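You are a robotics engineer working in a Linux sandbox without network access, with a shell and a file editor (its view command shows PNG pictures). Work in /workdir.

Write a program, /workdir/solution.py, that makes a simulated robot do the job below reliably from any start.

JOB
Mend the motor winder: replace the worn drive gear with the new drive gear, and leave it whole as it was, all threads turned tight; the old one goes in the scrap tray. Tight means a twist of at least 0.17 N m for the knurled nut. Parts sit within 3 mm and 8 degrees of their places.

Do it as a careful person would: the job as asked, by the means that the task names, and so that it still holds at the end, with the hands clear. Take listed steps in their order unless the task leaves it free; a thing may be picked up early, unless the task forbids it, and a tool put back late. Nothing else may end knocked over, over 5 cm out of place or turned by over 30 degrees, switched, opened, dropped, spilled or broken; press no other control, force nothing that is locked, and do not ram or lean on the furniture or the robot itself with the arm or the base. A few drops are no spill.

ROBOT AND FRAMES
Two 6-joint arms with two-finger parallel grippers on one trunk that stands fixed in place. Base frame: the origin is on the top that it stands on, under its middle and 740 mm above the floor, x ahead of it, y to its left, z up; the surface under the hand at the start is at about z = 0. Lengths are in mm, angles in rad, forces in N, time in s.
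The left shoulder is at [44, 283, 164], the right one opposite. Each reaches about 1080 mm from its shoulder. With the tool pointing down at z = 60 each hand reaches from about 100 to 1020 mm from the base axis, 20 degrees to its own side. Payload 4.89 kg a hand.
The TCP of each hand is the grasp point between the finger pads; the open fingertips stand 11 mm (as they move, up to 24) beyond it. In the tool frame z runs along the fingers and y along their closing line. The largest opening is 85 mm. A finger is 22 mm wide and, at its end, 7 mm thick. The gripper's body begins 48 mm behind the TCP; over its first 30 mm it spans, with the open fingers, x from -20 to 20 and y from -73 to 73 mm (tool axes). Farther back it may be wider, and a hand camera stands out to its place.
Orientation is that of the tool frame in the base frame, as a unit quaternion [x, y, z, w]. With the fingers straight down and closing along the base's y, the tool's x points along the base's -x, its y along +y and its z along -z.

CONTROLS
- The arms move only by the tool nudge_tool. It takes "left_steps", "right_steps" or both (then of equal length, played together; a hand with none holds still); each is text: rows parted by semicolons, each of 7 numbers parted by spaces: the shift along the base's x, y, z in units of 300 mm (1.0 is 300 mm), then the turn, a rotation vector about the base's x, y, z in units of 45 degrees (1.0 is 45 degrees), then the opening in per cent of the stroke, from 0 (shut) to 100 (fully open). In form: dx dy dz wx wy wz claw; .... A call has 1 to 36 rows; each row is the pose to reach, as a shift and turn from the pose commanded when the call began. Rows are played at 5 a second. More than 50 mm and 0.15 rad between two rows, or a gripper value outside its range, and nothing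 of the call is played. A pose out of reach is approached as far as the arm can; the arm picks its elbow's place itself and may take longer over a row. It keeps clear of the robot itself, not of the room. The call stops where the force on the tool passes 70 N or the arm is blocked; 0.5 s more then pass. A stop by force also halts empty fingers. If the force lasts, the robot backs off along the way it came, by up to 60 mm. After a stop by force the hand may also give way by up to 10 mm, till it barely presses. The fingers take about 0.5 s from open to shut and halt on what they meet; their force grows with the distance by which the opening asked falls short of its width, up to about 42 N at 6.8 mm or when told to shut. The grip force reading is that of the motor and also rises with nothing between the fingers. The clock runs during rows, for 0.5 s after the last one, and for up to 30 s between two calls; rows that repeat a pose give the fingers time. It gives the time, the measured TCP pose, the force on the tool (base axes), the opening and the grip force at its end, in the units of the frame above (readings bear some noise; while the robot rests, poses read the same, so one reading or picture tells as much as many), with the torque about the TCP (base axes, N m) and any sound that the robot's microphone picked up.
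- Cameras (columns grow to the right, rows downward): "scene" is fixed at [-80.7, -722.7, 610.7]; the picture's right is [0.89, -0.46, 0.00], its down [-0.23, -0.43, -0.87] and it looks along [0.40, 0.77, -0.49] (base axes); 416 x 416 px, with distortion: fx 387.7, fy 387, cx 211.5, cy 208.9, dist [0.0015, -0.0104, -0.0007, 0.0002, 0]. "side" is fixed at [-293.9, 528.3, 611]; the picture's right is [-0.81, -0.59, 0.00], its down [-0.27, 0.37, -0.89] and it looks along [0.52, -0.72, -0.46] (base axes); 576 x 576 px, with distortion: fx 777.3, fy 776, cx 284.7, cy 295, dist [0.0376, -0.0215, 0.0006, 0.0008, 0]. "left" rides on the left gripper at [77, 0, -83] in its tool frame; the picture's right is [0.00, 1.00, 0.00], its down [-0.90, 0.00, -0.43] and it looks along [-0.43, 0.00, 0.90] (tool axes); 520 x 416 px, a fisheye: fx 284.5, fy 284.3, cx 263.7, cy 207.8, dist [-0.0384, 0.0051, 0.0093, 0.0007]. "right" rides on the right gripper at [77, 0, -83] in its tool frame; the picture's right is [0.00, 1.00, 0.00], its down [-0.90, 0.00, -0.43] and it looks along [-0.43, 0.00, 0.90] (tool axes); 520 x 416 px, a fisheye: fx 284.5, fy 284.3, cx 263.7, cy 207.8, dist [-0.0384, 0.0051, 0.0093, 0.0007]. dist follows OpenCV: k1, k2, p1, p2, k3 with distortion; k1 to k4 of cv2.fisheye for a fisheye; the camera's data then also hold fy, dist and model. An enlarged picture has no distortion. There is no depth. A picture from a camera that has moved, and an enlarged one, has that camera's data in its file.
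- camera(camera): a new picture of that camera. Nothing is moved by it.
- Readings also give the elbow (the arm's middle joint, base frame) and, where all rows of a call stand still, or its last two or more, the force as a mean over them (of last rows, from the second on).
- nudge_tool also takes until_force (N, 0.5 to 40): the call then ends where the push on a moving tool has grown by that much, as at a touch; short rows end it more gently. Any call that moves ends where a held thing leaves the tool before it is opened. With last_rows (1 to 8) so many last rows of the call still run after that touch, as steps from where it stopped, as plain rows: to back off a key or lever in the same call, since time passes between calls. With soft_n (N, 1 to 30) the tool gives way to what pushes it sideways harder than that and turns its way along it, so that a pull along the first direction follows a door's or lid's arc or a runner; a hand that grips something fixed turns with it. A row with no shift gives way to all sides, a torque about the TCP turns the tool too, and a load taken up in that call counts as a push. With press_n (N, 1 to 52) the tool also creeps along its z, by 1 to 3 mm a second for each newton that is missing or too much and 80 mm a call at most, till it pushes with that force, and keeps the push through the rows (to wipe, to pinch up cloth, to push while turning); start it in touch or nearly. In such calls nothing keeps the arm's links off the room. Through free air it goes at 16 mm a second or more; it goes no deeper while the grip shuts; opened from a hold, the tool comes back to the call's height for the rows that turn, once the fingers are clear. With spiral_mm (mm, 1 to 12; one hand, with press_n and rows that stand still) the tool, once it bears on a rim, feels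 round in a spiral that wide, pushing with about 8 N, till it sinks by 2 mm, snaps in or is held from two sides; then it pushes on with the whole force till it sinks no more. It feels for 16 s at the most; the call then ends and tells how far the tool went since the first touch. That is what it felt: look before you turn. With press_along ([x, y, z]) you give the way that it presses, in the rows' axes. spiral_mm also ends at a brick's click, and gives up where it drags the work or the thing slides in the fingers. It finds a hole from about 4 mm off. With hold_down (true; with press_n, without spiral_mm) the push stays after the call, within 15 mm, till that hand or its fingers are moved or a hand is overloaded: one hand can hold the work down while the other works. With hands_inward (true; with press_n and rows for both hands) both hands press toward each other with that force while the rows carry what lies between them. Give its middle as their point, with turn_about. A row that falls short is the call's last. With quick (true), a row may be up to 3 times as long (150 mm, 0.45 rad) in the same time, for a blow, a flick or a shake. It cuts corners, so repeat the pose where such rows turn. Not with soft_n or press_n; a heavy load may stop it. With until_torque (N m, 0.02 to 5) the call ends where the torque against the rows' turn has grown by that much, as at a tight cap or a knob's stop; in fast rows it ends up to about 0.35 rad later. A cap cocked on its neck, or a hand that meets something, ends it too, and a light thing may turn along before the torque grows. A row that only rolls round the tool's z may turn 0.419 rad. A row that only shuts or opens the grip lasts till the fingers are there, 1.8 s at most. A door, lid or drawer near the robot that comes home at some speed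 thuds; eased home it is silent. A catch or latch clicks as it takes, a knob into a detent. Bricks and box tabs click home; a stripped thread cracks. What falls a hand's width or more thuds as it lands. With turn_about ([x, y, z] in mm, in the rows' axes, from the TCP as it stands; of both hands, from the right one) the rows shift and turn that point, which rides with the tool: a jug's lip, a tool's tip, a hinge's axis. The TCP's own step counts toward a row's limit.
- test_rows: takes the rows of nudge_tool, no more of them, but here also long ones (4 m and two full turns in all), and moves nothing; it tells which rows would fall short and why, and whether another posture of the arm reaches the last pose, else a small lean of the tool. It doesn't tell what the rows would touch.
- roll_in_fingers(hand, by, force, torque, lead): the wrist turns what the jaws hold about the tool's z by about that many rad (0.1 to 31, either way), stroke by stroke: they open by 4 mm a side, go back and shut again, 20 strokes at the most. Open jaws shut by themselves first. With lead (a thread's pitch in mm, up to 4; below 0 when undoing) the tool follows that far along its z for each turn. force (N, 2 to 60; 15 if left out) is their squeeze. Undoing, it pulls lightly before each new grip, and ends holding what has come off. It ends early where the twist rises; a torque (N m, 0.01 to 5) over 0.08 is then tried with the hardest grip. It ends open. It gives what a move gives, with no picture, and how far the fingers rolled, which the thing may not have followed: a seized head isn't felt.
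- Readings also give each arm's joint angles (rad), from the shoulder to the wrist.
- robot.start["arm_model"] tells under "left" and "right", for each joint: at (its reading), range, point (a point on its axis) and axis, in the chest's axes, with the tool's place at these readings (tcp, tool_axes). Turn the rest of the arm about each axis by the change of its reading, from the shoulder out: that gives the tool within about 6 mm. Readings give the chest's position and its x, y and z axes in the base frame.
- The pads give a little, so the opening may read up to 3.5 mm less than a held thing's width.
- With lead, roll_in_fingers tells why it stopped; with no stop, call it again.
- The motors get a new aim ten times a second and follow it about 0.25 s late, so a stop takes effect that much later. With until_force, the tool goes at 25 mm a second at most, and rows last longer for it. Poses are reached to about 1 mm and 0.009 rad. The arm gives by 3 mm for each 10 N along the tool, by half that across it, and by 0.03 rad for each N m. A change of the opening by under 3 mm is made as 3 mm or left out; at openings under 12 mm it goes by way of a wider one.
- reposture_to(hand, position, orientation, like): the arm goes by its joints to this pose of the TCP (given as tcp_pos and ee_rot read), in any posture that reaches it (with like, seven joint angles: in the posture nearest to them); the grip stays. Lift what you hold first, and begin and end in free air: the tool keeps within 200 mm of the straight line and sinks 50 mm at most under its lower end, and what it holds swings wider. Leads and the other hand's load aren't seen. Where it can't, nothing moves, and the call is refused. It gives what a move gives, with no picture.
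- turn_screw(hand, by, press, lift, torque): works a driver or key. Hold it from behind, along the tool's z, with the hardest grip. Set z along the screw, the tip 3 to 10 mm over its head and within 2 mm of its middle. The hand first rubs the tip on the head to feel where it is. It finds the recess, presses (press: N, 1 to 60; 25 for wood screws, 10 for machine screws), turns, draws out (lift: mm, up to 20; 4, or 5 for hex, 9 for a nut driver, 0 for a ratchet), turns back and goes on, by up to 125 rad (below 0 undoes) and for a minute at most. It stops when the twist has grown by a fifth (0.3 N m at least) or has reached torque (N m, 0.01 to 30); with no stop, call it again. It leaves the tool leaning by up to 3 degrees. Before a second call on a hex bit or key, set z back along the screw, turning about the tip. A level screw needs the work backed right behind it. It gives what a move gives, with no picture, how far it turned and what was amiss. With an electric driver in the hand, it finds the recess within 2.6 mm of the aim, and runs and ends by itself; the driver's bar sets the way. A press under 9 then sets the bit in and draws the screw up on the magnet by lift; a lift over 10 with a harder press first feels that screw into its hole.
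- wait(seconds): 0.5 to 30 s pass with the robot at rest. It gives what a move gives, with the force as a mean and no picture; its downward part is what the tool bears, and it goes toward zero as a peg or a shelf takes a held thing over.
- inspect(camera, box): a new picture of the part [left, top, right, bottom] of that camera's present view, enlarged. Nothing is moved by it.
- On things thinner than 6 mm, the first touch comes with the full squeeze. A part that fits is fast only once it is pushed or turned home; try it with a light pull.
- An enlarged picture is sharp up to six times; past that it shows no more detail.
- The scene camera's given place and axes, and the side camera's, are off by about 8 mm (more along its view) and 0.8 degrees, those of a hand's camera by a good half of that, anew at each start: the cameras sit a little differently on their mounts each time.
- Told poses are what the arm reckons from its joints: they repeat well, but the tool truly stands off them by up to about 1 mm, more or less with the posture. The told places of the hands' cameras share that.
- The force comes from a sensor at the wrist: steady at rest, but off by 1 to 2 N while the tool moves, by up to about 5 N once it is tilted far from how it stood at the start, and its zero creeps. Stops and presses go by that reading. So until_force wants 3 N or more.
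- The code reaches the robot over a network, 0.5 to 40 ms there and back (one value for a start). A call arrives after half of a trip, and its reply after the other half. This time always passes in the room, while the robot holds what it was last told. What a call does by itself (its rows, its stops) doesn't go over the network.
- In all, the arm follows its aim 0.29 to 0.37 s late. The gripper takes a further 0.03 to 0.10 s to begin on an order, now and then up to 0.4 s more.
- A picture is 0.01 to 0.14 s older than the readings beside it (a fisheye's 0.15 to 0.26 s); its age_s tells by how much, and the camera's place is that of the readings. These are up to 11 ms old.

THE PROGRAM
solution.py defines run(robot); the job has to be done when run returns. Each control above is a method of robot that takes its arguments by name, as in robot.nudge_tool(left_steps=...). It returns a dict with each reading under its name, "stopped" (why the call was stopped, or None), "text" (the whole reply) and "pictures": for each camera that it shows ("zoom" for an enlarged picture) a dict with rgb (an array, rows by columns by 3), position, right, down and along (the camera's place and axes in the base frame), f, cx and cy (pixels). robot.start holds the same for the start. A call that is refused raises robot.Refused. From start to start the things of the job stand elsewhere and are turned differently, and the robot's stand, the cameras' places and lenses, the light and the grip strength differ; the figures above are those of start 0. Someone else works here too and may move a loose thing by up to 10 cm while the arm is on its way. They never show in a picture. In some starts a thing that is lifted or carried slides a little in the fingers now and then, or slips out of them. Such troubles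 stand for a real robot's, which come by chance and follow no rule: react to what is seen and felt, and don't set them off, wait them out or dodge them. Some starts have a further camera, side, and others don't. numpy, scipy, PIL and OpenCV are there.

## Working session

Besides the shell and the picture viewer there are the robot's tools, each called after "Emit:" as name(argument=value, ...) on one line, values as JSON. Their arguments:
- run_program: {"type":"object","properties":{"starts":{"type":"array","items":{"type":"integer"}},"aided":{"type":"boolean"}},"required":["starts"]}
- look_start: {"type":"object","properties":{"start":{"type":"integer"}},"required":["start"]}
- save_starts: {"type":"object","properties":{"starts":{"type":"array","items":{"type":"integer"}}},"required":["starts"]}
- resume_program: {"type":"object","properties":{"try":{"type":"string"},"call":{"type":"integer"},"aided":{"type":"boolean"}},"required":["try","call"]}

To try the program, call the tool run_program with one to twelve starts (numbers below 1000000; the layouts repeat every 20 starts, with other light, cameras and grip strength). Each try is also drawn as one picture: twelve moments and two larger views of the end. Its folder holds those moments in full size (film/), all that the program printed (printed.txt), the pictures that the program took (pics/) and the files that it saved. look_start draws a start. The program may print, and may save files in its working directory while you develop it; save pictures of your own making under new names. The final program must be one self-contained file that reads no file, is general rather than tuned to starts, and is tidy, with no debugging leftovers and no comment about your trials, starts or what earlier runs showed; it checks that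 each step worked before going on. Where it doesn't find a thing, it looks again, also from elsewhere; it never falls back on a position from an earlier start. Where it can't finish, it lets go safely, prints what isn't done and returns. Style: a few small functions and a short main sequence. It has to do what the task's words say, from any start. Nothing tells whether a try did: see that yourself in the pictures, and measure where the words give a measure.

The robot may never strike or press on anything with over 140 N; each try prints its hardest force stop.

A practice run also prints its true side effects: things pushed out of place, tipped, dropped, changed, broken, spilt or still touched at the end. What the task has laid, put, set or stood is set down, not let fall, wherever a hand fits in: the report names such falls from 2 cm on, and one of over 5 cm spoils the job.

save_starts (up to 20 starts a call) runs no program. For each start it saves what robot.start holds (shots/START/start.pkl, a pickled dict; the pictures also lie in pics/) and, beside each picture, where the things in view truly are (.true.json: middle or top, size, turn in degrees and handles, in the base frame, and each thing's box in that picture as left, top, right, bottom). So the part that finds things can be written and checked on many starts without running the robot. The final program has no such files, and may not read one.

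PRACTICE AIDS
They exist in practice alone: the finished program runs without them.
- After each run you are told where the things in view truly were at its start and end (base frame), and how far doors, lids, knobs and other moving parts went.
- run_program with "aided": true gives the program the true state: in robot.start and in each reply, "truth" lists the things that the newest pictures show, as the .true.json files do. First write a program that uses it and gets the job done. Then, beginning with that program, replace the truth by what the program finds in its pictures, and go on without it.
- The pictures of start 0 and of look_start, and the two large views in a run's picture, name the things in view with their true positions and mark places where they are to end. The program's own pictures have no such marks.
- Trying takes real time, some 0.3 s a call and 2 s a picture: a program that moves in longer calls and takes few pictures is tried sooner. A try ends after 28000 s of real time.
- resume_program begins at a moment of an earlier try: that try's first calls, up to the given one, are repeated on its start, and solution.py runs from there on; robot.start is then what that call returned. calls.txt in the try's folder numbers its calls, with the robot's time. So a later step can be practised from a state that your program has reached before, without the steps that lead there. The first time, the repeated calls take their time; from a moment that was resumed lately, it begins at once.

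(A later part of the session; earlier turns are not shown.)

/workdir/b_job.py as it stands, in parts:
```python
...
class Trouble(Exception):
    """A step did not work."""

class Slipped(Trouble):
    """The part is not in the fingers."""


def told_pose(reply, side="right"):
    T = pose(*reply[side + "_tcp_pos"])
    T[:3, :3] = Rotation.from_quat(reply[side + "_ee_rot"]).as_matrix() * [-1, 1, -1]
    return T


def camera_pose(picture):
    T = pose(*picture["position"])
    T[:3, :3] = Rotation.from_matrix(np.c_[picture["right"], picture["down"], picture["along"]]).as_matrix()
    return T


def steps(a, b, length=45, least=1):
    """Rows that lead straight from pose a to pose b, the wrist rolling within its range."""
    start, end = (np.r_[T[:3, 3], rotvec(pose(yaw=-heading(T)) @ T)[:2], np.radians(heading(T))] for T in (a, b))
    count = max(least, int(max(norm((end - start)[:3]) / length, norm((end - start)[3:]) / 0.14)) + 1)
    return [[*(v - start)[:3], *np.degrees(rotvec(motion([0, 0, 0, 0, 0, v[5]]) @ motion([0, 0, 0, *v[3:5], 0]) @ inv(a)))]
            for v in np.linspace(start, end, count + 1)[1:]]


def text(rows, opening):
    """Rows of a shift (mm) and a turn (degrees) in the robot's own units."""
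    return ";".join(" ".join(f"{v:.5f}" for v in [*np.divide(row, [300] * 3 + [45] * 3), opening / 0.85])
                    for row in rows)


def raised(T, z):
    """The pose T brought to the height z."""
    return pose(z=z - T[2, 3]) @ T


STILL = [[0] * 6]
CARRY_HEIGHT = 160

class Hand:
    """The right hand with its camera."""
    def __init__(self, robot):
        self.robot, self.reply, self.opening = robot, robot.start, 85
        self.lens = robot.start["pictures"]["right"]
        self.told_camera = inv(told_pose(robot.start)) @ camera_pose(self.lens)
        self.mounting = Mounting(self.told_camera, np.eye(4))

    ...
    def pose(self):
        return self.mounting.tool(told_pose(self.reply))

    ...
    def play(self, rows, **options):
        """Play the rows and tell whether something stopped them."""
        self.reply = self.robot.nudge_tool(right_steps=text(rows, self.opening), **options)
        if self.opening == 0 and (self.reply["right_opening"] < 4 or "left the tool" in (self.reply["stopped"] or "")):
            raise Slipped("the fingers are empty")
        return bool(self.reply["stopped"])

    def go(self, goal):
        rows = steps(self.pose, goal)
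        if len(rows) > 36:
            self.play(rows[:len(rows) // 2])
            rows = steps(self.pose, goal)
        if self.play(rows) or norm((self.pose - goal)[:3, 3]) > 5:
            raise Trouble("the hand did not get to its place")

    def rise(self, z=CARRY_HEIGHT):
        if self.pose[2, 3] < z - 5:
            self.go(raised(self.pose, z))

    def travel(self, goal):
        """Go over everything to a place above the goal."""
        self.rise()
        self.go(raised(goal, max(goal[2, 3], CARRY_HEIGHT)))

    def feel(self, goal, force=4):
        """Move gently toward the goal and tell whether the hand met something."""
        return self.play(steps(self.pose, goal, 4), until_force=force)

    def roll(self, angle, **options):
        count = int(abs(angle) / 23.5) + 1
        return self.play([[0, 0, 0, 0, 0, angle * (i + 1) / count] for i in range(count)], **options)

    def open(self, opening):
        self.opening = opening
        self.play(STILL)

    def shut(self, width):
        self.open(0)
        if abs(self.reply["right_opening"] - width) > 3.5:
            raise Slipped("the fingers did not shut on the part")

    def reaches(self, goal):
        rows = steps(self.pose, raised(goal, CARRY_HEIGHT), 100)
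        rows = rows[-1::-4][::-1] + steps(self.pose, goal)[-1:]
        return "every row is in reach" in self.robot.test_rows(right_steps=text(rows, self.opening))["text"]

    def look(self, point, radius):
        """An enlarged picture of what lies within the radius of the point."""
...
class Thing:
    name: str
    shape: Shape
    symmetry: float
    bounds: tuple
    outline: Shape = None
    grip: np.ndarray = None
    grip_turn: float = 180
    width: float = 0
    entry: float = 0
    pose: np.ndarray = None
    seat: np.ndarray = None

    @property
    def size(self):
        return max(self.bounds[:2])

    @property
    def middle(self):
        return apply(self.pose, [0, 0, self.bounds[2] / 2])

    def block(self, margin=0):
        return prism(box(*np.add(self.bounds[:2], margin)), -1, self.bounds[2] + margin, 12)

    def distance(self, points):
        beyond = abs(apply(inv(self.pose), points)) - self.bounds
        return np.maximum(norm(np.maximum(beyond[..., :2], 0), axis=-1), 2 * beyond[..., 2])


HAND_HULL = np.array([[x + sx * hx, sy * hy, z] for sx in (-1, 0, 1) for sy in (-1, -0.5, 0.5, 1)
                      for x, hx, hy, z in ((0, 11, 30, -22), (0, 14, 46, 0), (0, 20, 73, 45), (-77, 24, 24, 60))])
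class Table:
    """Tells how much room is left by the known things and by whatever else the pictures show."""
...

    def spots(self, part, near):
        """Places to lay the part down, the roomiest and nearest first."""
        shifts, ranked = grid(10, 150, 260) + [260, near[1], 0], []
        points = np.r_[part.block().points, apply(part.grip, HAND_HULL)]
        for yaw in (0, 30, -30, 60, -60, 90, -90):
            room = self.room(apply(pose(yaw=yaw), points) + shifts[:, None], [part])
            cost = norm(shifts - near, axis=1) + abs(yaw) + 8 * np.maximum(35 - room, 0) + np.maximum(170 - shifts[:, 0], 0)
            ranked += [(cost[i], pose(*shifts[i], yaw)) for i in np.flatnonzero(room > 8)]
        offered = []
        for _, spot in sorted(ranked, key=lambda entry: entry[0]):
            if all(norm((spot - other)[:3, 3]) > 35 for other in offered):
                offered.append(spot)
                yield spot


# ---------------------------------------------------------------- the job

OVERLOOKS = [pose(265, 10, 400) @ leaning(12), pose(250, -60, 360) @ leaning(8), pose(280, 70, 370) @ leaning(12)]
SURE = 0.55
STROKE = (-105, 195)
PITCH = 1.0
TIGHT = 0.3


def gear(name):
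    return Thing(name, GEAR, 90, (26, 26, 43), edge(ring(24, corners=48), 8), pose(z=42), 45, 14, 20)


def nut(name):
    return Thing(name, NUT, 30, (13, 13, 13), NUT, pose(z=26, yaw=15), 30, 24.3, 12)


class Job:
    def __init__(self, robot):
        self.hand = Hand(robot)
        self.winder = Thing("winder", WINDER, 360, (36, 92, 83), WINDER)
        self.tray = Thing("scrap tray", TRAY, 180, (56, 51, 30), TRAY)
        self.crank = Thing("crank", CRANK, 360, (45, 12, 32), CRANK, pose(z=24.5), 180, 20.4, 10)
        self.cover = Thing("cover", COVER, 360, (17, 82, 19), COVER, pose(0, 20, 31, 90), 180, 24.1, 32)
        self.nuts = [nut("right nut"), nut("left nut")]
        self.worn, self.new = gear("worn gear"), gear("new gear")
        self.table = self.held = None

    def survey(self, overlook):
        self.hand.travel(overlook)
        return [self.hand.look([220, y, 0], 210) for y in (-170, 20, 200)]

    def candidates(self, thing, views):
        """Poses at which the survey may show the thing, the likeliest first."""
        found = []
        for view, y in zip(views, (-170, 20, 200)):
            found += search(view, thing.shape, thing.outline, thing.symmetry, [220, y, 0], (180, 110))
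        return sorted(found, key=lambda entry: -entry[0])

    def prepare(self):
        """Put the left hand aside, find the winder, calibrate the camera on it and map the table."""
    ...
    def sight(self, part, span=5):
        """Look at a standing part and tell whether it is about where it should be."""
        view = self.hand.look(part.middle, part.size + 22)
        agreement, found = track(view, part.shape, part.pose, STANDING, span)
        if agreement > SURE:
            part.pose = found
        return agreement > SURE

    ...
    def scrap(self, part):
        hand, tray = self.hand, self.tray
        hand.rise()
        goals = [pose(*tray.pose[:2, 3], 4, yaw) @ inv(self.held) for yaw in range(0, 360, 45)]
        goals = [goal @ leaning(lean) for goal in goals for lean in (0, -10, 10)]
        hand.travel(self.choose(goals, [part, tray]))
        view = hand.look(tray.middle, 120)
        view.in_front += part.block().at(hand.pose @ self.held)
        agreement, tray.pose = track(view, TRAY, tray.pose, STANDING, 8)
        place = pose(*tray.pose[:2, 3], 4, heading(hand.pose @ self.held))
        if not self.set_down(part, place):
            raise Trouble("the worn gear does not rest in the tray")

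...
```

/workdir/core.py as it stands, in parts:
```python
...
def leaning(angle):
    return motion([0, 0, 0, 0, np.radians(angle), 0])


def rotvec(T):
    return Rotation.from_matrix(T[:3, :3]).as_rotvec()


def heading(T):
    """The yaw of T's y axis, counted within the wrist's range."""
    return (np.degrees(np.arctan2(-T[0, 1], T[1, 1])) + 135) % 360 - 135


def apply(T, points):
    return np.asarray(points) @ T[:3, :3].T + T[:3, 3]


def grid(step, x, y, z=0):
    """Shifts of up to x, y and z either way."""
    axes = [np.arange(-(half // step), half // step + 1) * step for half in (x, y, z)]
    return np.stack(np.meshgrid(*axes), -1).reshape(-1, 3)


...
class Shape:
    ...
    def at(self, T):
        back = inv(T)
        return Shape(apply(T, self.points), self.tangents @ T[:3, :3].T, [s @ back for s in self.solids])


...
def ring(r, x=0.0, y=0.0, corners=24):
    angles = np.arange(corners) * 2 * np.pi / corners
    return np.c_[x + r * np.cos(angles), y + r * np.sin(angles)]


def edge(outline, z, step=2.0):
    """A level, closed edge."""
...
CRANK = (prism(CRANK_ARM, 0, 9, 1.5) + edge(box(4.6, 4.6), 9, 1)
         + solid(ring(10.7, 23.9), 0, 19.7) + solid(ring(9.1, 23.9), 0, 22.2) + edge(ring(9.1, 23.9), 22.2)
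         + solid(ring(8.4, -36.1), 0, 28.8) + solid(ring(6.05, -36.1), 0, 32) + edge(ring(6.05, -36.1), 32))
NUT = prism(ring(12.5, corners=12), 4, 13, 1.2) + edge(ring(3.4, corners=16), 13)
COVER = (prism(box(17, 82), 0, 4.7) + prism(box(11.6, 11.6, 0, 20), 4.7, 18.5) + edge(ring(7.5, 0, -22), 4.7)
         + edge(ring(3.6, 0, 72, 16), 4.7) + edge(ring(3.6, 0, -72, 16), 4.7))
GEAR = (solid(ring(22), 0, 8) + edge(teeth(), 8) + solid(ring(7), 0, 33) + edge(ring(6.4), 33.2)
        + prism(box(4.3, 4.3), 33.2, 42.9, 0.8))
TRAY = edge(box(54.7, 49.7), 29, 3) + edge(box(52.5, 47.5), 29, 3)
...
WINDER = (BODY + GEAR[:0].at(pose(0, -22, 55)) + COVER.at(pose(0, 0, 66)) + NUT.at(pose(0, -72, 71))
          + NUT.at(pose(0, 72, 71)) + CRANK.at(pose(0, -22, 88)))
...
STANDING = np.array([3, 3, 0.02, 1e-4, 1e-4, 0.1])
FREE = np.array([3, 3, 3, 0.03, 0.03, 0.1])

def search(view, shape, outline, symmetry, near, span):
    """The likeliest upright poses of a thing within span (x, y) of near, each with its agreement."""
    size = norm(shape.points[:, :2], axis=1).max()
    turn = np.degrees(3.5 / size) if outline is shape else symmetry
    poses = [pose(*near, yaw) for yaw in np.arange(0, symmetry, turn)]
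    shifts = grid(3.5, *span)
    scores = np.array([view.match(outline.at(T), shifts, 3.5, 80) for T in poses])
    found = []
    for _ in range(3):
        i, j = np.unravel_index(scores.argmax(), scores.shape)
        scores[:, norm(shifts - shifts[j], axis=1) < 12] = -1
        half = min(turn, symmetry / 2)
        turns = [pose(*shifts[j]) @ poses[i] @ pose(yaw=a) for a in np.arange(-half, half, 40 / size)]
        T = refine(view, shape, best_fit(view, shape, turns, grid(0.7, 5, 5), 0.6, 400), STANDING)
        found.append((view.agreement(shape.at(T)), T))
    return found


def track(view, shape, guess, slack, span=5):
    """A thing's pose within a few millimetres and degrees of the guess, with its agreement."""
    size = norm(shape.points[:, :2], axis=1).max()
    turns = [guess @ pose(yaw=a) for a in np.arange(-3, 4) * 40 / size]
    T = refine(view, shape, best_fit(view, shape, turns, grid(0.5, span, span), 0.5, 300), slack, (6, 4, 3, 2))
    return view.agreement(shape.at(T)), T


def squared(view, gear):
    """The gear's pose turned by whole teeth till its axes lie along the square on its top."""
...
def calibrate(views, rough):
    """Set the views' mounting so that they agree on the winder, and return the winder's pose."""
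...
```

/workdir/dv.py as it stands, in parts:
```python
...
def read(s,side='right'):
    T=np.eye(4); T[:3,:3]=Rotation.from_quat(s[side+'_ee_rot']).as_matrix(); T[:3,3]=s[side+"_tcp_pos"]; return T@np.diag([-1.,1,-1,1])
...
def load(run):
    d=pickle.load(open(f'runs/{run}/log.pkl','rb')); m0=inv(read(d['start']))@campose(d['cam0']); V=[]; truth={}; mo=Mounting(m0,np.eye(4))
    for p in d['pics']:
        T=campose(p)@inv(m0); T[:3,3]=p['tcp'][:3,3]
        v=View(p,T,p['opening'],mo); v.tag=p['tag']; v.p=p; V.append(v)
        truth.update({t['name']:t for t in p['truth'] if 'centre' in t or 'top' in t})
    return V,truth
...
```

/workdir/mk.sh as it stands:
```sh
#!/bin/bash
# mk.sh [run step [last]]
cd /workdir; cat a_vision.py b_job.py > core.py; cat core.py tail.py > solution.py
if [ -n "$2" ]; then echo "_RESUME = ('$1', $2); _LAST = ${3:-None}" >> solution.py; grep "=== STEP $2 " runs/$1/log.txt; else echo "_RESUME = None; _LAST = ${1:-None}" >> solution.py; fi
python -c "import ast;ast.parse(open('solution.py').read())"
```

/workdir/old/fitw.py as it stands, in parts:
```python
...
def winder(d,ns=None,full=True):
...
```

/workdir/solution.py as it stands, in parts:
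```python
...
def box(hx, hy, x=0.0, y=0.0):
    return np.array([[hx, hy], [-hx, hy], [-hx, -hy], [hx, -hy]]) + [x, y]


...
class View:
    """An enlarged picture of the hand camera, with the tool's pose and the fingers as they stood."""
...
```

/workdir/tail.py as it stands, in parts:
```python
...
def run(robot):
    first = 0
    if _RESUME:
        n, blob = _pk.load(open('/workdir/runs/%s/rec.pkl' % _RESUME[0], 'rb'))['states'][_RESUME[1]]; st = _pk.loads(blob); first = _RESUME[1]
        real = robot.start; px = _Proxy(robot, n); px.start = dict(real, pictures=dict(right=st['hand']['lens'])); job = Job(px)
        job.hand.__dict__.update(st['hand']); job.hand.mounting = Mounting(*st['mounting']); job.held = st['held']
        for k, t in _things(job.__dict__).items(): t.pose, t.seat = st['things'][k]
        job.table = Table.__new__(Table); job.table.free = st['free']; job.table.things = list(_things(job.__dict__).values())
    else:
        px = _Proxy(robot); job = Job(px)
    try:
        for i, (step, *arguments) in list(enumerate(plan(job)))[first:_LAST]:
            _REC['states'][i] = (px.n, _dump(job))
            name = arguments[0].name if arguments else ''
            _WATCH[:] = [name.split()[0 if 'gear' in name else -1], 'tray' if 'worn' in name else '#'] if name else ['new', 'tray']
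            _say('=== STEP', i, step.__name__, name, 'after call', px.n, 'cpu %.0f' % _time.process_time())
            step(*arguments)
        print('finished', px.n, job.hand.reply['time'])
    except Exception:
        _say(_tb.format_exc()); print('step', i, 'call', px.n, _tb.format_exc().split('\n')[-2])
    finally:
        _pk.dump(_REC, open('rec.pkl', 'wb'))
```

View /workdir/runs/012_start4/film.png

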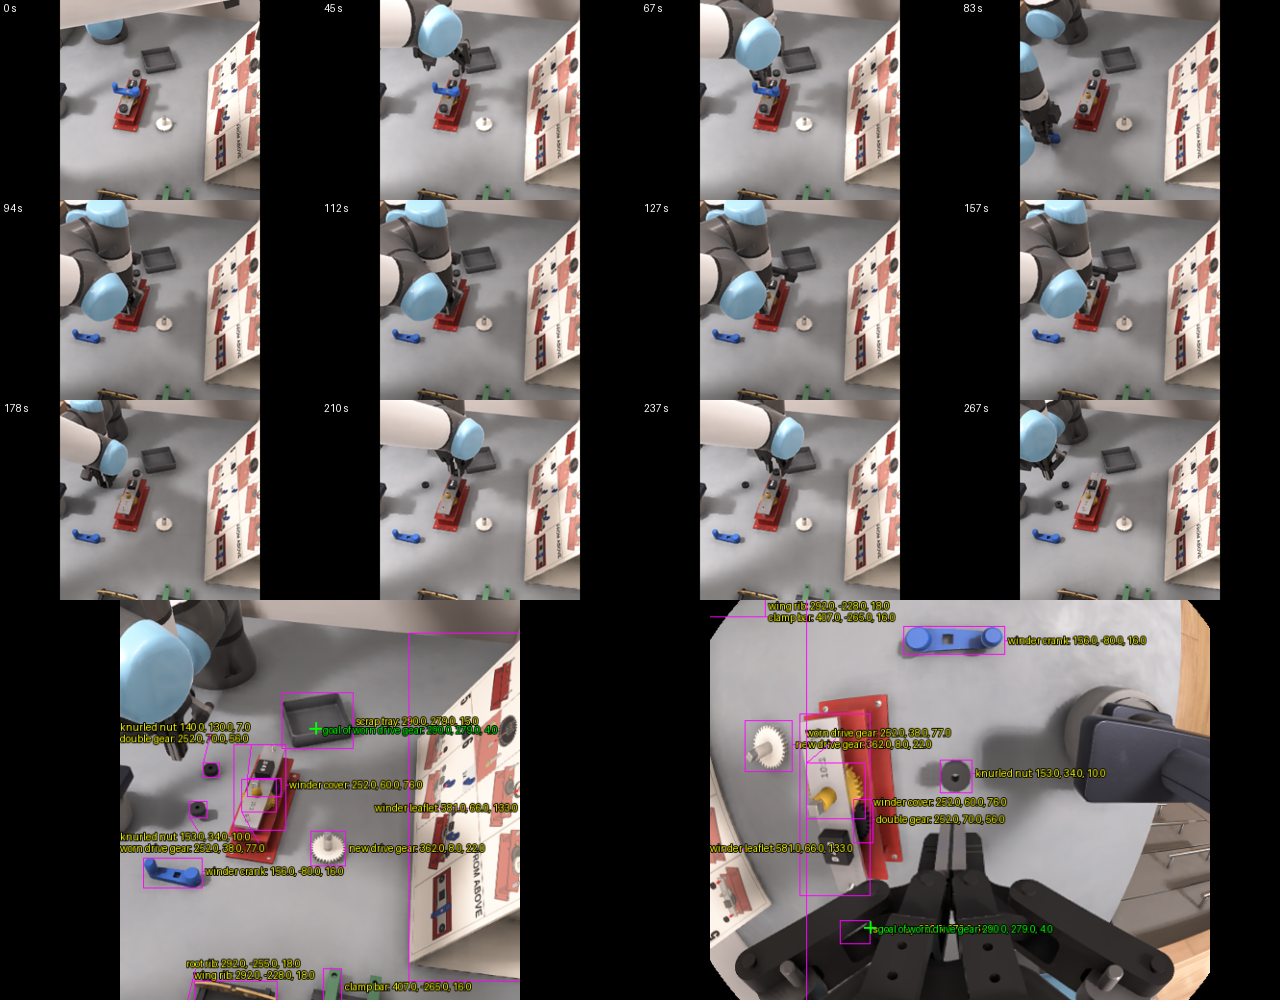

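```bash
cd /workdir && python - <<'E'
s=open('b_job.py').read()
i=s.index("# ---------------------------------------------------------------- the job")
head=s[:i]
head=head.replace("CARRY_HEIGHT = 160","CARRY_HEIGHT = 150")
head=head.replace('''    def rise(self, z=CARRY_HEIGHT):
        if self.pose[2, 3] < z - 5:
            self.go(raised(self.pose, z))
''','''    def settle(self, goal):
        for _ in range(3):
            self.go(goal)
            if norm((self.pose - goal)[:2, 3]) < 0.25 and norm(rotvec(inv(goal) @ self.pose)) < 0.007:
                return

    def rise(self):
        if self.pose[2, 3] < CARRY_HEIGHT - 5:
            self.go(raised(self.pose, CARRY_HEIGHT))
''')
head=head.replace('''    def roll(self, angle, **options):
        count = int(abs(angle) / 23.5) + 1
        return self.play([[0, 0, 0, 0, 0, angle * (i + 1) / count] for i in range(count)], **options)
''','''    def roll(self, angle, sink=0, **options):
        angles = np.linspace(0, angle, int(abs(angle) / 23.5) + 2)[not sink:]
        return self.play([[0, 0, -sink, 0, 0, a] for a in angles], **options)
''')
head=head.replace('''    def spots(self, part, near):
        """Places to lay the part down, the roomiest and nearest first."""
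        shifts, ranked = grid(10, 150, 260) + [260, near[1], 0], []
        points = np.r_[part.block().points, apply(part.grip, HAND_HULL)]
        for yaw in (0, 30, -30, 60, -60, 90, -90):
            room = self.room(apply(pose(yaw=yaw), points) + shifts[:, None], [part])
            cost = norm(shifts - near, axis=1) + abs(yaw) + 8 * np.maximum(35 - room, 0) + np.maximum(170 - shifts[:, 0], 0)
            ranked += [(cost[i], pose(*shifts[i], yaw)) for i in np.flatnonzero(room > 8)]
''','''    def spots(self, part, held, hand):
        """Places to lay a held part down, the roomiest and the nearest to the hand first."""
        shifts, ranked = grid(10, 150, 260) + [260, 0, 0], []
        points = np.r_[part.block().points, apply(inv(held), HAND_HULL)]
        way = norm(shifts[:, :2] - hand[:2, 3], axis=1) + np.maximum(170 - shifts[:, 0], 0)
        for yaw in range(0, 181, 30):
            turn = yaw + heading(held)
            room = self.room(apply(pose(yaw=turn), points) + shifts[:, None], [part])
            cost = way + abs(yaw - np.clip(heading(hand), 0, 120)) / 2 + 8 * np.maximum(35 - room, 0)
            ranked += [(cost[i], pose(*shifts[i], turn)) for i in np.flatnonzero(room > 8)]
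''')
head=head.replace('''    entry: float = 0
''','''    entry: float = 0
    yaw: float = 90
''')
head=head.replace('''class Slipped(Trouble):
    """The part is not in the fingers."""''','''class Lost(Trouble):
    """A part is not where it should be, on the table or in the fingers."""''').replace("Slipped","Lost")
job='''# ---------------------------------------------------------------- the job

OVERLOOKS = [pose(265, 10, 400) @ leaning(12), pose(250, -70, 370) @ leaning(8), pose(330, 60, 380) @ leaning(18)]
TILES = [[220, -170, 0], [220, 20, 0], [220, 200, 0]]
SURE = 0.55
STROKE = (-105, 195)
PITCH = 1.0
THREAD = 5.5
TIGHT = 0.3


def gear(name):
    return Thing(name, GEAR, 90, (26, 26, 43), edge(ring(24, corners=48), 8), pose(z=42), 45, 14, 20)


def nut(name):
    return Thing(name, NUT, 30, (13, 13, 13), NUT, pose(z=26, yaw=15), 30, 24.3, 12, -90)


class Job:
    def __init__(self, robot):
        self.hand = Hand(robot)
        self.winder = Thing("winder", WINDER, 360, (36, 92, 83), WINDER)
        self.tray = Thing("scrap tray", TRAY, 180, (56, 51, 30), TRAY)
        self.crank = Thing("crank", CRANK, 360, (45, 12, 32), CRANK, pose(z=24.5), 180, 20.4, 10, 0)
        self.cover = Thing("cover", COVER, 360, (17, 82, 19), COVER, pose(0, 20, 31, 90), 180, 24.1, 22)
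        self.nuts = [nut("right nut"), nut("left nut")]
        self.worn, self.new = gear("worn gear"), gear("new gear")
        self.table = self.held = None

    # ---- looking

    def survey(self, overlook):
        self.hand.travel(overlook)
        return [self.hand.look(tile, 210) for tile in TILES]

    def candidates(self, thing, views):
        """Poses at which the survey may show the thing, the likeliest first."""
        found = [entry for view, tile in zip(views, TILES)
                 for entry in search(view, thing.shape, thing.outline, thing.symmetry, tile, (180, 110))]
        return [T for _, T in sorted(found, key=lambda entry: -entry[0])]

    def find_winder(self):
        """Find the winder and calibrate the camera on it; returns the survey that showed it."""
        hand = self.hand
        for overlook in OVERLOOKS:
            hand.mounting.camera = hand.told_camera
            views, close = self.survey(overlook), []
            rough = self.candidates(self.winder, views)[0]
            for yaw, y, z in ((180, 45, 190), (180, -45, 160), (90, 0, 170), (0, -45, 190), (0, 45, 160)):
                hand.travel(pose(*apply(rough, [0, y, z]), yaw))
                close.append(hand.look(apply(rough, [0, 0, 60]), 115))
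            self.winder.pose = calibrate(close, rough)
            if np.median([view.agreement(WINDER.at(self.winder.pose)) for view in close]) > SURE:
                return views
        raise Trouble("the winder was not found")

    def prepare(self):
        """Put the left hand aside, find the things and map the table."""
        hand = self.hand
        aside = steps(told_pose(hand.reply, "left"), pose(480, 290, 480), least=12)
        hand.play(steps(hand.pose, OVERLOOKS[0], least=12), left_steps=text(aside, 85))
        views = self.find_winder()
        for part, place in ((self.crank, (0, -22, 88)), (self.cover, (0, 0, 66)), (self.worn, (0, -22, 55)),
                            (self.nuts[0], (0, -72, 71)), (self.nuts[1], (0, 72, 71))):
            part.pose = part.seat = self.winder.pose @ pose(*place)
        for thing in (self.tray, self.new):
            thing.pose = self.candidates(thing, views)[0]
        self.table = Table(views, [self.winder, self.tray, self.new, self.worn, self.cover, self.crank, *self.nuts])

    def find(self, thing):
        """Search the table for a thing that is not where it was."""
        twins = [other.pose for other in self.table.things if other.shape is thing.shape and other is not thing]
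        for overlook in OVERLOOKS:
            for guess in self.candidates(thing, self.survey(overlook))[:6]:
                view = self.hand.look(guess[:3, 3], thing.size + 25)
                found = search(view, thing.shape, thing.outline, thing.symmetry, guess[:3, 3], (10, 10))
                agreement, T = max(found, key=lambda entry: entry[0])
                if agreement > SURE and all(norm((T - twin)[:2, 3]) > 20 for twin in twins):
                    thing.pose = T
                    return
        raise Trouble(f"the {thing.name} was not found")

    def sight(self, thing, margin=22, span=5):
        """Measure a standing thing's pose anew."""
        view = self.hand.look(thing.middle, thing.size + margin)
        agreement, found = track(view, thing.shape, thing.pose, STANDING, span, thing.symmetry)
        if agreement < SURE:
            raise Lost(f"the {thing.name} is not where it was")
        thing.pose = found
        return view

    def see_held(self, part):
        """Measure how the part sits in the fingers."""
        part.pose = self.hand.pose @ self.held
        view = self.hand.look(part.middle, part.size + 8)
        agreement, found = track(view, part.shape, view.tool @ self.held, FREE, 5, part.symmetry)
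        if agreement > 0.4:
            self.held = inv(view.tool) @ found

    # ---- taking up and laying down

    def choose(self, goals, without):
        """The handiest of the hand poses that has room and is in reach."""
        def cost(goal):
            room = self.table.room(apply(goal, HAND_HULL[HAND_HULL[:, 2] > -5]), without)
            lean = np.degrees(np.arccos(min(goal[2, 2], 1)))
            return abs(heading(goal) - 80) + 5 * lean + 15 * max(12 - room, 0)

        for goal in sorted((T for T in goals if -95 < heading(T) < 190), key=cost)[:14]:
            if self.hand.reaches(goal):
                return goal
        raise Trouble("the place is out of reach")

    def grips(self, part, leans=(0, -12, 12, -24, 24)):
        return [part.pose @ part.grip @ pose(0, 0, -12, yaw) @ leaning(lean) @ pose(z=12 + abs(lean) / 6)
                for yaw in np.arange(0, 360, part.grip_turn) for lean in leans]

    def grip_near(self, part, goal):
        return min(self.grips(part), key=lambda grip: norm(rotvec(inv(grip) @ goal)))

    def grasp(self, part, goal):
        """Come down on the part with a last look at it, and shut the fingers."""
        hand = self.hand
        hand.go(pose(z=22) @ goal)
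        self.sight(part, span=3)
        goal = self.grip_near(part, goal)
        hand.go(pose(z=14) @ goal)
        if hand.feel(goal, 8):
            raise Lost(f"the fingers met something at the {part.name}")
        hand.settle(goal)
        hand.shut(part.width)
        self.held = inv(hand.pose) @ part.pose

    def fetch(self, part):
        """Take a part from the table."""
        hand = self.hand
        hand.opening = part.width + 20
        hand.travel(pose(*self.winder.pose[:3, 3], np.clip(heading(hand.pose), -90, 180)))
        goal = self.choose(self.grips(part), [part])
        hand.travel(goal)
        view = self.sight(part, 40, 8)
        if part.shape is GEAR:
            part.pose = squared(view, part.pose)
        self.grasp(part, self.grip_near(part, goal))
        hand.rise()

    def set_down(self, part, place):
        """Lower the held part to the place, and let go if it bears there."""
        hand = self.hand
        hand.go(pose(z=45) @ place @ inv(self.held))
        self.see_held(part)
        hand.go(pose(z=25) @ place @ inv(self.held))
        hand.feel(pose(z=-5) @ place @ inv(self.held))
        part.pose = hand.pose @ self.held
        rests = abs((part.pose - place)[2, 3]) < 3
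        if rests:
            part.pose = pose(*part.pose[:2, 3], place[2, 3], heading(part.pose))
            hand.open(part.width + 12)
        hand.rise()
        return rests

    def park(self, part):
        hand = self.hand
        for spot in itertools.islice(self.table.spots(part, self.held, hand.pose), 12):
            if hand.reaches(spot @ inv(self.held)):
                hand.travel(spot @ inv(self.held))
                if self.set_down(part, spot):
                    return
        raise Trouble(f"there is no place for the {part.name}")

    def scrap(self, part):
        hand, tray = self.hand, self.tray
        for _ in range(3):
            goals = [pose(*tray.pose[:2, 3], 46, yaw) @ leaning(lean)
                     for yaw in range(0, 360, 45) for lean in (0, -12, 12, -24, 24)]
            hand.travel(self.choose(goals, [part, tray]))
            view = hand.look(tray.middle, 110)
            view.in_front += part.block().at(hand.pose @ self.held)
            agreement, tray.pose = track(view, TRAY, tray.pose, STANDING, 8, 180)
            if agreement < SURE:
                self.find(tray)
            elif self.set_down(part, pose(*tray.pose[:2, 3], 4) @ pose(*-hand.pose[:3, 3]) @ hand.pose @ pose(*-self.held[:3, 3]) @ self.held):
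                return
        raise Trouble(f"the {part.name} is not in the tray")

    # ---- at the winder

    def take_off(self, part):
        """Grip a part that sits on the winder, noting just where it sits, and draw it off."""
        hand = self.hand
        hand.opening = part.width + 14
        goal = min(self.grips(part, [0]), key=lambda grip: abs(heading(grip) - part.yaw))
        hand.travel(goal)
        self.grasp(part, goal)
        part.seat = raised(part.pose, part.seat[2, 3])
        if part.shape is NUT:
            self.unscrew(part)
        elif hand.feel(pose(z=part.entry + 3) @ hand.pose, 12):
            raise Trouble(f"the {part.name} does not come off")
        hand.rise()

    def put_on(self, part, depth=0):
        """Thread the held part on to its seat, or to within the depth of it."""
        hand = self.hand
        seats = [part.seat @ pose(yaw=a) for a in np.arange(0, 360, part.symmetry)]
        seat = min(seats, key=lambda seat: abs(heading(seat @ inv(self.held)) - part.yaw))
        hand.travel(seat @ inv(self.held))
        for _ in range(4):
            hand.go(pose(z=part.entry + 14) @ seat @ inv(self.held))
            self.see_held(part)
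            hand.go(pose(z=part.entry + 7) @ seat @ inv(self.held))
            hand.settle(pose(z=part.entry + 2) @ seat @ inv(self.held))
            hand.feel(pose(z=depth - 4) @ seat @ inv(self.held), 6)
            if (hand.pose @ self.held - seat)[2, 3] > depth + 2:
                hand.play(STILL * 2, press_n=8, spiral_mm=2, press_along=[0, 0, -1])
            if (hand.pose @ self.held - seat)[2, 3] < depth + 2:
                part.pose = pose(z=depth) @ seat
                hand.open(part.width + 10)
                return
            hand.go(pose(z=8) @ hand.pose)
        raise Trouble(f"the {part.name} does not go on")

    def regrip(self, part, yaw, height, on_flats):
        """Take a nut anew with the wrist turned back to the yaw, or a little short of it."""
        hand = self.hand
        if hand.opening == 0:
            hand.open(part.width + 10)
        hand.roll(yaw - heading(hand.pose))
        part.pose = pose(*part.seat[:2, 3], part.seat[2, 3] + height, yaw - 15)
        if on_flats:
            view = hand.look(part.middle, part.size + 8)
            flats = heading(track(view, NUT, part.pose, STANDING, 1, 30)[1])
            part.pose = part.pose @ pose(yaw=-np.sign(yaw) * (np.sign(yaw) * (yaw - 15 - flats) % 30))
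        hand.go(part.pose @ part.grip)
        hand.shut(part.width)
        self.held = inv(part.grip)

    def unscrew(self, part):
        hand, height = self.hand, 0
        for _ in range(12):
            turn = STROKE[1] - heading(hand.pose)
            hand.roll(turn)
            height += PITCH * turn / 360
            if height > THREAD + 0.7 and not hand.feel(pose(z=part.entry) @ hand.pose, 6):
                return
            self.regrip(part, STROKE[0], min(height, THREAD + 0.5), height > THREAD - 0.2)
        raise Trouble(f"the {part.name} does not come off")

    def screw_on(self, part):
        hand, height = self.hand, THREAD
        self.put_on(part, height)
        for _ in range(14):
            self.regrip(part, STROKE[1], max(height, 0), height < 1)
            before = heading(hand.pose)
            if hand.roll(STROKE[0] - before, 0.8, until_torque=0.12):
                while heading(hand.pose) > STROKE[0] and not hand.roll(-4):
                    if hand.twist > TIGHT:
                        part.pose = part.seat
                        return
            height -= PITCH * (before - heading(hand.pose)) / 360
        raise Trouble(f"the {part.name} does not get tight")

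    # ---- whole steps

    def bring(self, part, deliver):
        """Take the part from wherever it is and deliver it, seeking it again if it is lost on the way."""
        for _ in range(5):
            try:
                (self.take_off if part.pose[2, 3] > 50 else self.fetch)(part)
                deliver(part)
                self.let_go()
                return
            except Lost:
                self.let_go()
                self.find(part)
        raise Trouble(f"the {part.name} keeps getting lost")

    def let_go(self):
        if self.hand.opening == 0:
            self.hand.open(36)
        self.hand.rise()

    def install_gear(self, part):
        part.seat = self.worn.seat
        self.put_on(part)


def plan(job):
    return ([(job.prepare,)] + [(job.bring, p, job.park) for p in (job.crank, *job.nuts, job.cover)]
            + [(job.bring, job.worn, job.scrap), (job.bring, job.new, job.install_gear), (job.bring, job.cover, job.put_on)]
            + [(job.bring, p, job.screw_on) for p in job.nuts] + [(job.bring, job.crank, job.put_on)])


def run(robot):
    job = Job(robot)
    for step, *arguments in plan(job):
        step(*arguments)
'''
job=job.replace('''            elif self.set_down(part, pose(*tray.pose[:2, 3], 4) @ pose(*-hand.pose[:3, 3]) @ hand.pose @ pose(*-self.held[:3, 3]) @ self.held):
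''','''            elif self.set_down(part, pose(*(tray.pose - hand.pose @ self.held)[:3, 3] + [0, 0, 4]) @ hand.pose @ self.held):
''')
open('b_job.py','w').write(head+job)
s=open('a_vision.py').read()
s=s.replace('''def track(view, shape, guess, slack, span=5):
    """A thing's pose within a few millimetres and degrees of the guess, with its agreement."""
    size = norm(shape.points[:, :2], axis=1).max()
    turns = [guess @ pose(yaw=a) for a in np.arange(-3, 4) * 40 / size]
''','''def track(view, shape, guess, slack, span, symmetry):
    """A thing's pose within the span and a few degrees of the guess, with its agreement."""
    size = norm(shape.points[:, :2], axis=1).max()
    turns = [guess @ pose(yaw=a) for a in np.arange(-5, 6) * 35 / size]
''').replace(", span, symmetry):\n    \"\"\"A thing's pose within",", span):\n    \"\"\"A thing's pose within")
open('a_vision.py','w').write(s)
s=open('b_job.py').read()
s=s.replace("STANDING, span, thing.symmetry)","STANDING, span)").replace("FREE, 5, part.symmetry)","FREE, 5)").replace("STANDING, 8, 180)","STANDING, 8)").replace("STANDING, 1, 30)","STANDING, 1)")
open('b_job.py','w').write(s)
E
sed -i "s/_say('=== STEP', i, step.__name__, name,/_say('=== STEP', i, arguments[1].__name__ if arguments else step.__name__, name,/" tail.py; ./mk.sh && wc -l core.py && python -c "import core"
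```

```text
847 core.py
```

```bash
cd /workdir && python - <<'E'
s=open('b_job.py').read()
s=s.replace("pose(z=26, yaw=15)","pose(z=27, yaw=15)").replace("before, 0.8, until_torque","before, 0.8 * (height > 1), until_torque")
open('b_job.py','w').write(s)
E
./mk.sh; cat > mock.py <<'E'
import sys,pickle,os,numpy as np
os.makedirs('/tmp/mock',exist_ok=True); src=open('/workdir/solution.py').read(); V=pickle.load(open('/workdir/shots/4/start.pkl','rb')); os.chdir('/tmp/mock')
import types; m=types.ModuleType('sol'); sys.modules['sol']=m; exec(compile(src,'/workdir/solution.py','exec'),m.__dict__); g=m.__dict__
pose,inv,norm,Rotation=g['pose'],g['inv'],g['norm'],g['Rotation']
JOB=[]
ji=m.Job.__init__
def init(s,r): ji(s,r); JOB.append(s)
m.Job.__init__=init
class Fake:
    Refused=RuntimeError
    def __init__(s): s.start=V; s.T=m.told_pose(V); s.op=85; s.t=0; s.tw=0; s.turned=0; s.cam=inv(s.T)@m.camera_pose(V['pictures']['right'])
    def rep(s,stopped=None):
        return dict(time=s.t,right_tcp_pos=s.T[:3,3].round(1).tolist(),right_ee_rot=Rotation.from_matrix(s.T[:3,:3]*[-1,1,-1]).as_quat().tolist(),right_force=[0,0,0],right_torque=[0,0,s.tw],right_opening=s.op,stopped=stopped,text='')
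    def nudge_tool(s,right_steps,left_steps=None,until_force=None,until_torque=None,**k):
        rows=np.array([[float(v) for v in r.split()] for r in right_steps.split(';')]); assert len(rows)<=36,len(rows); assert 0<=rows[:,6].min() and rows[:,6].max()<=100
        if left_steps: assert len(left_steps.split(';'))==len(rows)
        P=np.r_[[[0,0,0]],rows[:,:3]*300]; R=Rotation.from_rotvec(np.r_[[[0,0,0]],rows[:,3:6]*np.pi/4]); d=norm(np.diff(P,axis=0),axis=1); a=(R[1:]*R[:-1].inv()).magnitude()
        assert d.max()<=50 and ((a<=.15)|((a<=.419)&(d<1e-6))).all(),(d,a)
        y0=m.heading(s.T); s.T=s.T.copy(); s.T[:3,3]+=P[-1]; s.T[:3,:3]=R[-1].as_matrix()@s.T[:3,:3]; s.t+=.2*len(rows)+.5; st=None; j=JOB[0]
        assert -112<m.heading(s.T)<215,m.heading(s.T)
        f=sys._getframe(); part=None
        while f and part is None: part=f.f_locals.get('part'); f=f.f_back
        if rows[-1,6]==0:
            s.op=part.width or 14
            if until_force and P[-1,2]<0:
                p=s.T@j.held; floor=0
                if part.seat is not None and norm((p-part.seat)[:2,3])<3: floor=part.seat[2,3]+(5.5 if part.shape is m.NUT else 0); s.turned=0
                elif norm((p-j.tray.pose)[:2,3])<30: floor=4
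                if p[2,3]<floor: s.T[2,3]+=floor-p[2,3]; st='force'
            if until_torque:
                s.turned+=1
                if s.turned>=7: s.T=pose(*s.T[:3,3],60); st='torque'; s.tw=.05
            elif s.tw and rows[-1,5]<0: s.tw+=.054
        else: s.op=rows[-1,6]*.85; s.tw=0
        return s.rep(st)
    def test_rows(s,right_steps): assert len(right_steps.split(';'))<=36; return dict(text='every row is in reach')
    def wait(s,seconds): return s.rep()
    def inspect(s,camera,box):
        assert 0<=box[0]<box[2]<=520 and 0<=box[1]<box[3]<=416,box
        C=s.T@s.cam; return dict(pictures=dict(zoom=dict(rgb=np.zeros((520,520,3),np.uint8)+100,f=700,cx=260,cy=260,position=C[:3,3],right=C[:3,0],down=C[:3,1],along=C[:3,2])))
g['_track0']=lambda view,shape,guess,*a,**k:(.9,guess)
AT={id(m.WINDER):pose(252,60),id(m.TRAY):pose(290,279,0,25),id(m.GEAR):pose(362,8,0,39)}
g['search']=lambda view,shape,*a,**k:[(.9,AT.get(id(shape),pose(150,-100)))]
g['calibrate']=lambda views,rough:rough
m.View.agreement=lambda s,shape:.9
m.run(Fake())
E
python mock.py; tail -5 /tmp/mock/log.txt; grep -n "STEP\|scrap" /tmp/mock/log.txt | cut -c1-150
```

```text
step 4 call 166 sol.Trouble: there is no place for the cover
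    ~~~~~~~^^^^^^
  File "/workdir/solution.py", line 719, in park
    raise Trouble(f"there is no place for the {part.name}")
sol.Trouble: there is no place for the cover

1:=== STEP 0 prepare  after call 0 cpu 1
25:=== STEP 1 park crank after call 23 cpu 2
47:=== STEP 2 park right nut after call 42 cpu 2
108:=== STEP 3 park left nut after call 99 cpu 3
169:=== STEP 4 park cover after call 156 cpu 4
```

```bash
cd /workdir && sed -n '169,190p' /tmp/mock/log.txt | cut -c1-170; grep -n "set_down.go" /tmp/mock/log.txt | cut -c1-120
```

```text
=== STEP 4 park cover after call 156 cpu 4
157 bring.take_off.travel.go t201 252.0 80.0 150.0 y90.0 t(-0.0 -0.0) F [0, 0, 0] Tz 0 op 38.1000005   
158 bring.take_off.grasp.go t202 252.0 80.0 119.0 y90.0 t(-0.0 -0.0) F [0, 0, 0] Tz 0 op 38.1000005   
159 take_off.grasp.sight.look t203 252.0 80.0 119.0 y90.0 t(-0.0 -0.0) F [0, 0, 0] Tz 0 op 38.1000005   
160 take_off.grasp.sight.look PIC 
    FIT COVER 0.90 252.0 60.0 66.0 y0.0 t(0.0 0.0)  from guess 0.0 0.0 0.0 y0.0 t(0.0 0.0)  in hand -20.0 0.0 -53.0 y-90.0 t(-0.0 0.0)
161 bring.take_off.grasp.go t203 252.0 80.0 111.0 y90.0 t(-0.0 -0.0) F [0, 0, 0] Tz 0 op 38.1000005   
162 bring.take_off.grasp.feel t205 252.0 80.0 97.0 y90.0 t(-0.0 -0.0) F [0, 0, 0] Tz 0 op 38.1000005 {'until_force': 8}  
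163 take_off.grasp.settle.go t205 252.0 80.0 97.0 y90.0 t(-0.0 -0.0) F [0, 0, 0] Tz 0 op 38.1000005   
164 take_off.grasp.shut.open t206 252.0 80.0 97.0 y90.0 t(-0.0 -0.0) F [0, 0, 0] Tz 0 op 24.1   
165 bring.take_off.feel t208 252.0 80.0 122.0 y90.0 t(-0.0 -0.0) F [0, 0, 0] Tz 0 op 24.1 {'until_force': 12}  
166 bring.take_off.rise.go t209 252.0 80.0 150.0 y90.0 t(-0.0 -0.0) F [0, 0, 0] Tz 0 op 24.1   
Traceback (most recent call last):
  File "/workdir/solution.py", line 926, in run
    step(*arguments)
    ~~~~^^^^^^^^^^^^
  File "/workdir/solution.py", line 820, in bring
    deliver(part)
    ~~~~~~~^^^^^^
  File "/workdir/solution.py", line 719, in park
    raise Trouble(f"there is no place for the {part.name}")
sol.Trouble: there is no place for the cover
39:36 bring.park.set_down.go t32 350.0 -100.0 69.5 y0.0 t(-0.0 -0.0) F [0, 0, 0] Tz 0 op 20.4   
43:39 bring.park.set_down.go t34 350.0 -100.0 49.5 y0.0 t(-0.0 -0.0) F [0, 0, 0] Tz 0 op 20.4   
100:93 bring.park.set_down.go t113 240.0 -70.0 72.0 y90.0 t(-0.0 -0.0) F [0, 0, 0] Tz 0 op 24.3   
104:96 bring.park.set_down.go t114 240.0 -70.0 52.0 y90.0 t(-0.0 -0.0) F [0, 0, 0] Tz 0 op 24.3   
161:150 bring.park.set_down.go t193 340.0 120.0 72.0 y180.0 t(-0.0 -0.0) F [0, 0, 0] Tz 0 op 24.3   
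165:153 bring.park.set_down.go t194 340.0 120.0 52.0 y180.0 t(-0.0 -0.0) F [0, 0, 0] Tz 0 op 24.3   
```

```bash
cd /workdir && sed -i 's/f=700,/f=200,/' mock.py && python mock.py; tail -3 /tmp/mock/log.txt| cut -c1-150; grep "STEP\|scrap" /tmp/mock/log.txt | cut -c1-120; grep  "set_down.feel" /tmp/mock/log.txt | cut -c1-80
```

```text
finished 390 454.9999999999989
388 bring.put_on.feel t454 252.0 38.0 112.5 y0.0 t(0.0 0.0) F [0, 0, 0] Tz 0 op 20.4 {'until_force': 6} STOP force 
389 bring.put_on.open t454 252.0 38.0 112.5 y0.0 t(0.0 0.0) F [0, 0, 0] Tz 0 op 30.4000035   
390 bring.let_go.rise.go t455 252.0 38.0 150.0 y0.0 t(0.0 0.0) F [0, 0, 0] Tz 0 op 30.4000035   
=== STEP 0 prepare  after call 0 cpu 1
=== STEP 1 park crank after call 23 cpu 1
=== STEP 2 park right nut after call 42 cpu 2
=== STEP 3 park left nut after call 99 cpu 2
=== STEP 4 park cover after call 156 cpu 3
=== STEP 5 scrap worn gear after call 175 cpu 4
186 bring.scrap.choose.reaches TEST every row is in reach
187 bring.scrap.travel.go t231 290.0 279.0 150.0 y90.0 t(-0.0 -0.0) F [0, 0, 0] Tz 0 op 14   
188 bring.scrap.look t232 290.0 279.0 150.0 y90.0 t(-0.0 -0.0) F [0, 0, 0] Tz 0 op 14   
189 bring.scrap.look PIC 
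190 bring.scrap.set_down.go t232 290.0 279.0 91.0 y90.0 t(-0.0 -0.0) F [0, 0, 0] Tz 0 op 14   
191 scrap.set_down.see_held.look t233 290.0 279.0 91.0 y90.0 t(-0.0 -0.0) F [0, 0, 0] Tz 0 op 14   
192 scrap.set_down.see_held.look PIC 
193 bring.scrap.set_down.go t234 290.0 279.0 71.0 y90.0 t(-0.0 -0.0) F [0, 0, 0] Tz 0 op 14   
194 bring.scrap.set_down.feel t236 290.0 279.0 46.0 y90.0 t(-0.0 -0.0) F [0, 0, 0] Tz 0 op 14 {'until_force': 4} STOP fo
195 bring.scrap.set_down.open t237 290.0 279.0 46.0 y90.0 t(-0.0 -0.0) F [0, 0, 0] Tz 0 op 26.000003999999997   
196 scrap.set_down.rise.go t238 290.0 279.0 150.0 y90.0 t(-0.0 -0.0) F [0, 0, 0] Tz 0 op 26.000003999999997   
=== STEP 6 install_gear new gear after call 196 cpu 4
=== STEP 7 put_on cover after call 218 cpu 4
=== STEP 8 screw_on right nut after call 240 cpu 4
=== STEP 9 screw_on left nut after call 304 cpu 4
=== STEP 10 put_on crank after call 368 cpu 4
40 bring.park.set_down.feel t36 160.0 -80.0 24.5 y0.0 t(-0.0 -0.0) F [0, 0, 0] T
97 bring.park.set_down.feel t115 300.0 -90.0 27.0 y120.0 t(-0.0 -0.0) F [0, 0, 0
154 bring.park.set_down.feel t201 160.0 130.0 27.0 y0.0 t(-0.0 -0.0) F [0, 0, 0]
173 bring.park.set_down.feel t219 110.0 57.3 31.0 y120.0 t(-0.0 -0.0) F [0, 0, 0
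194 bring.scrap.set_down.feel t236 290.0 279.0 46.0 y90.0 t(-0.0 -0.0) F [0, 0, 
```

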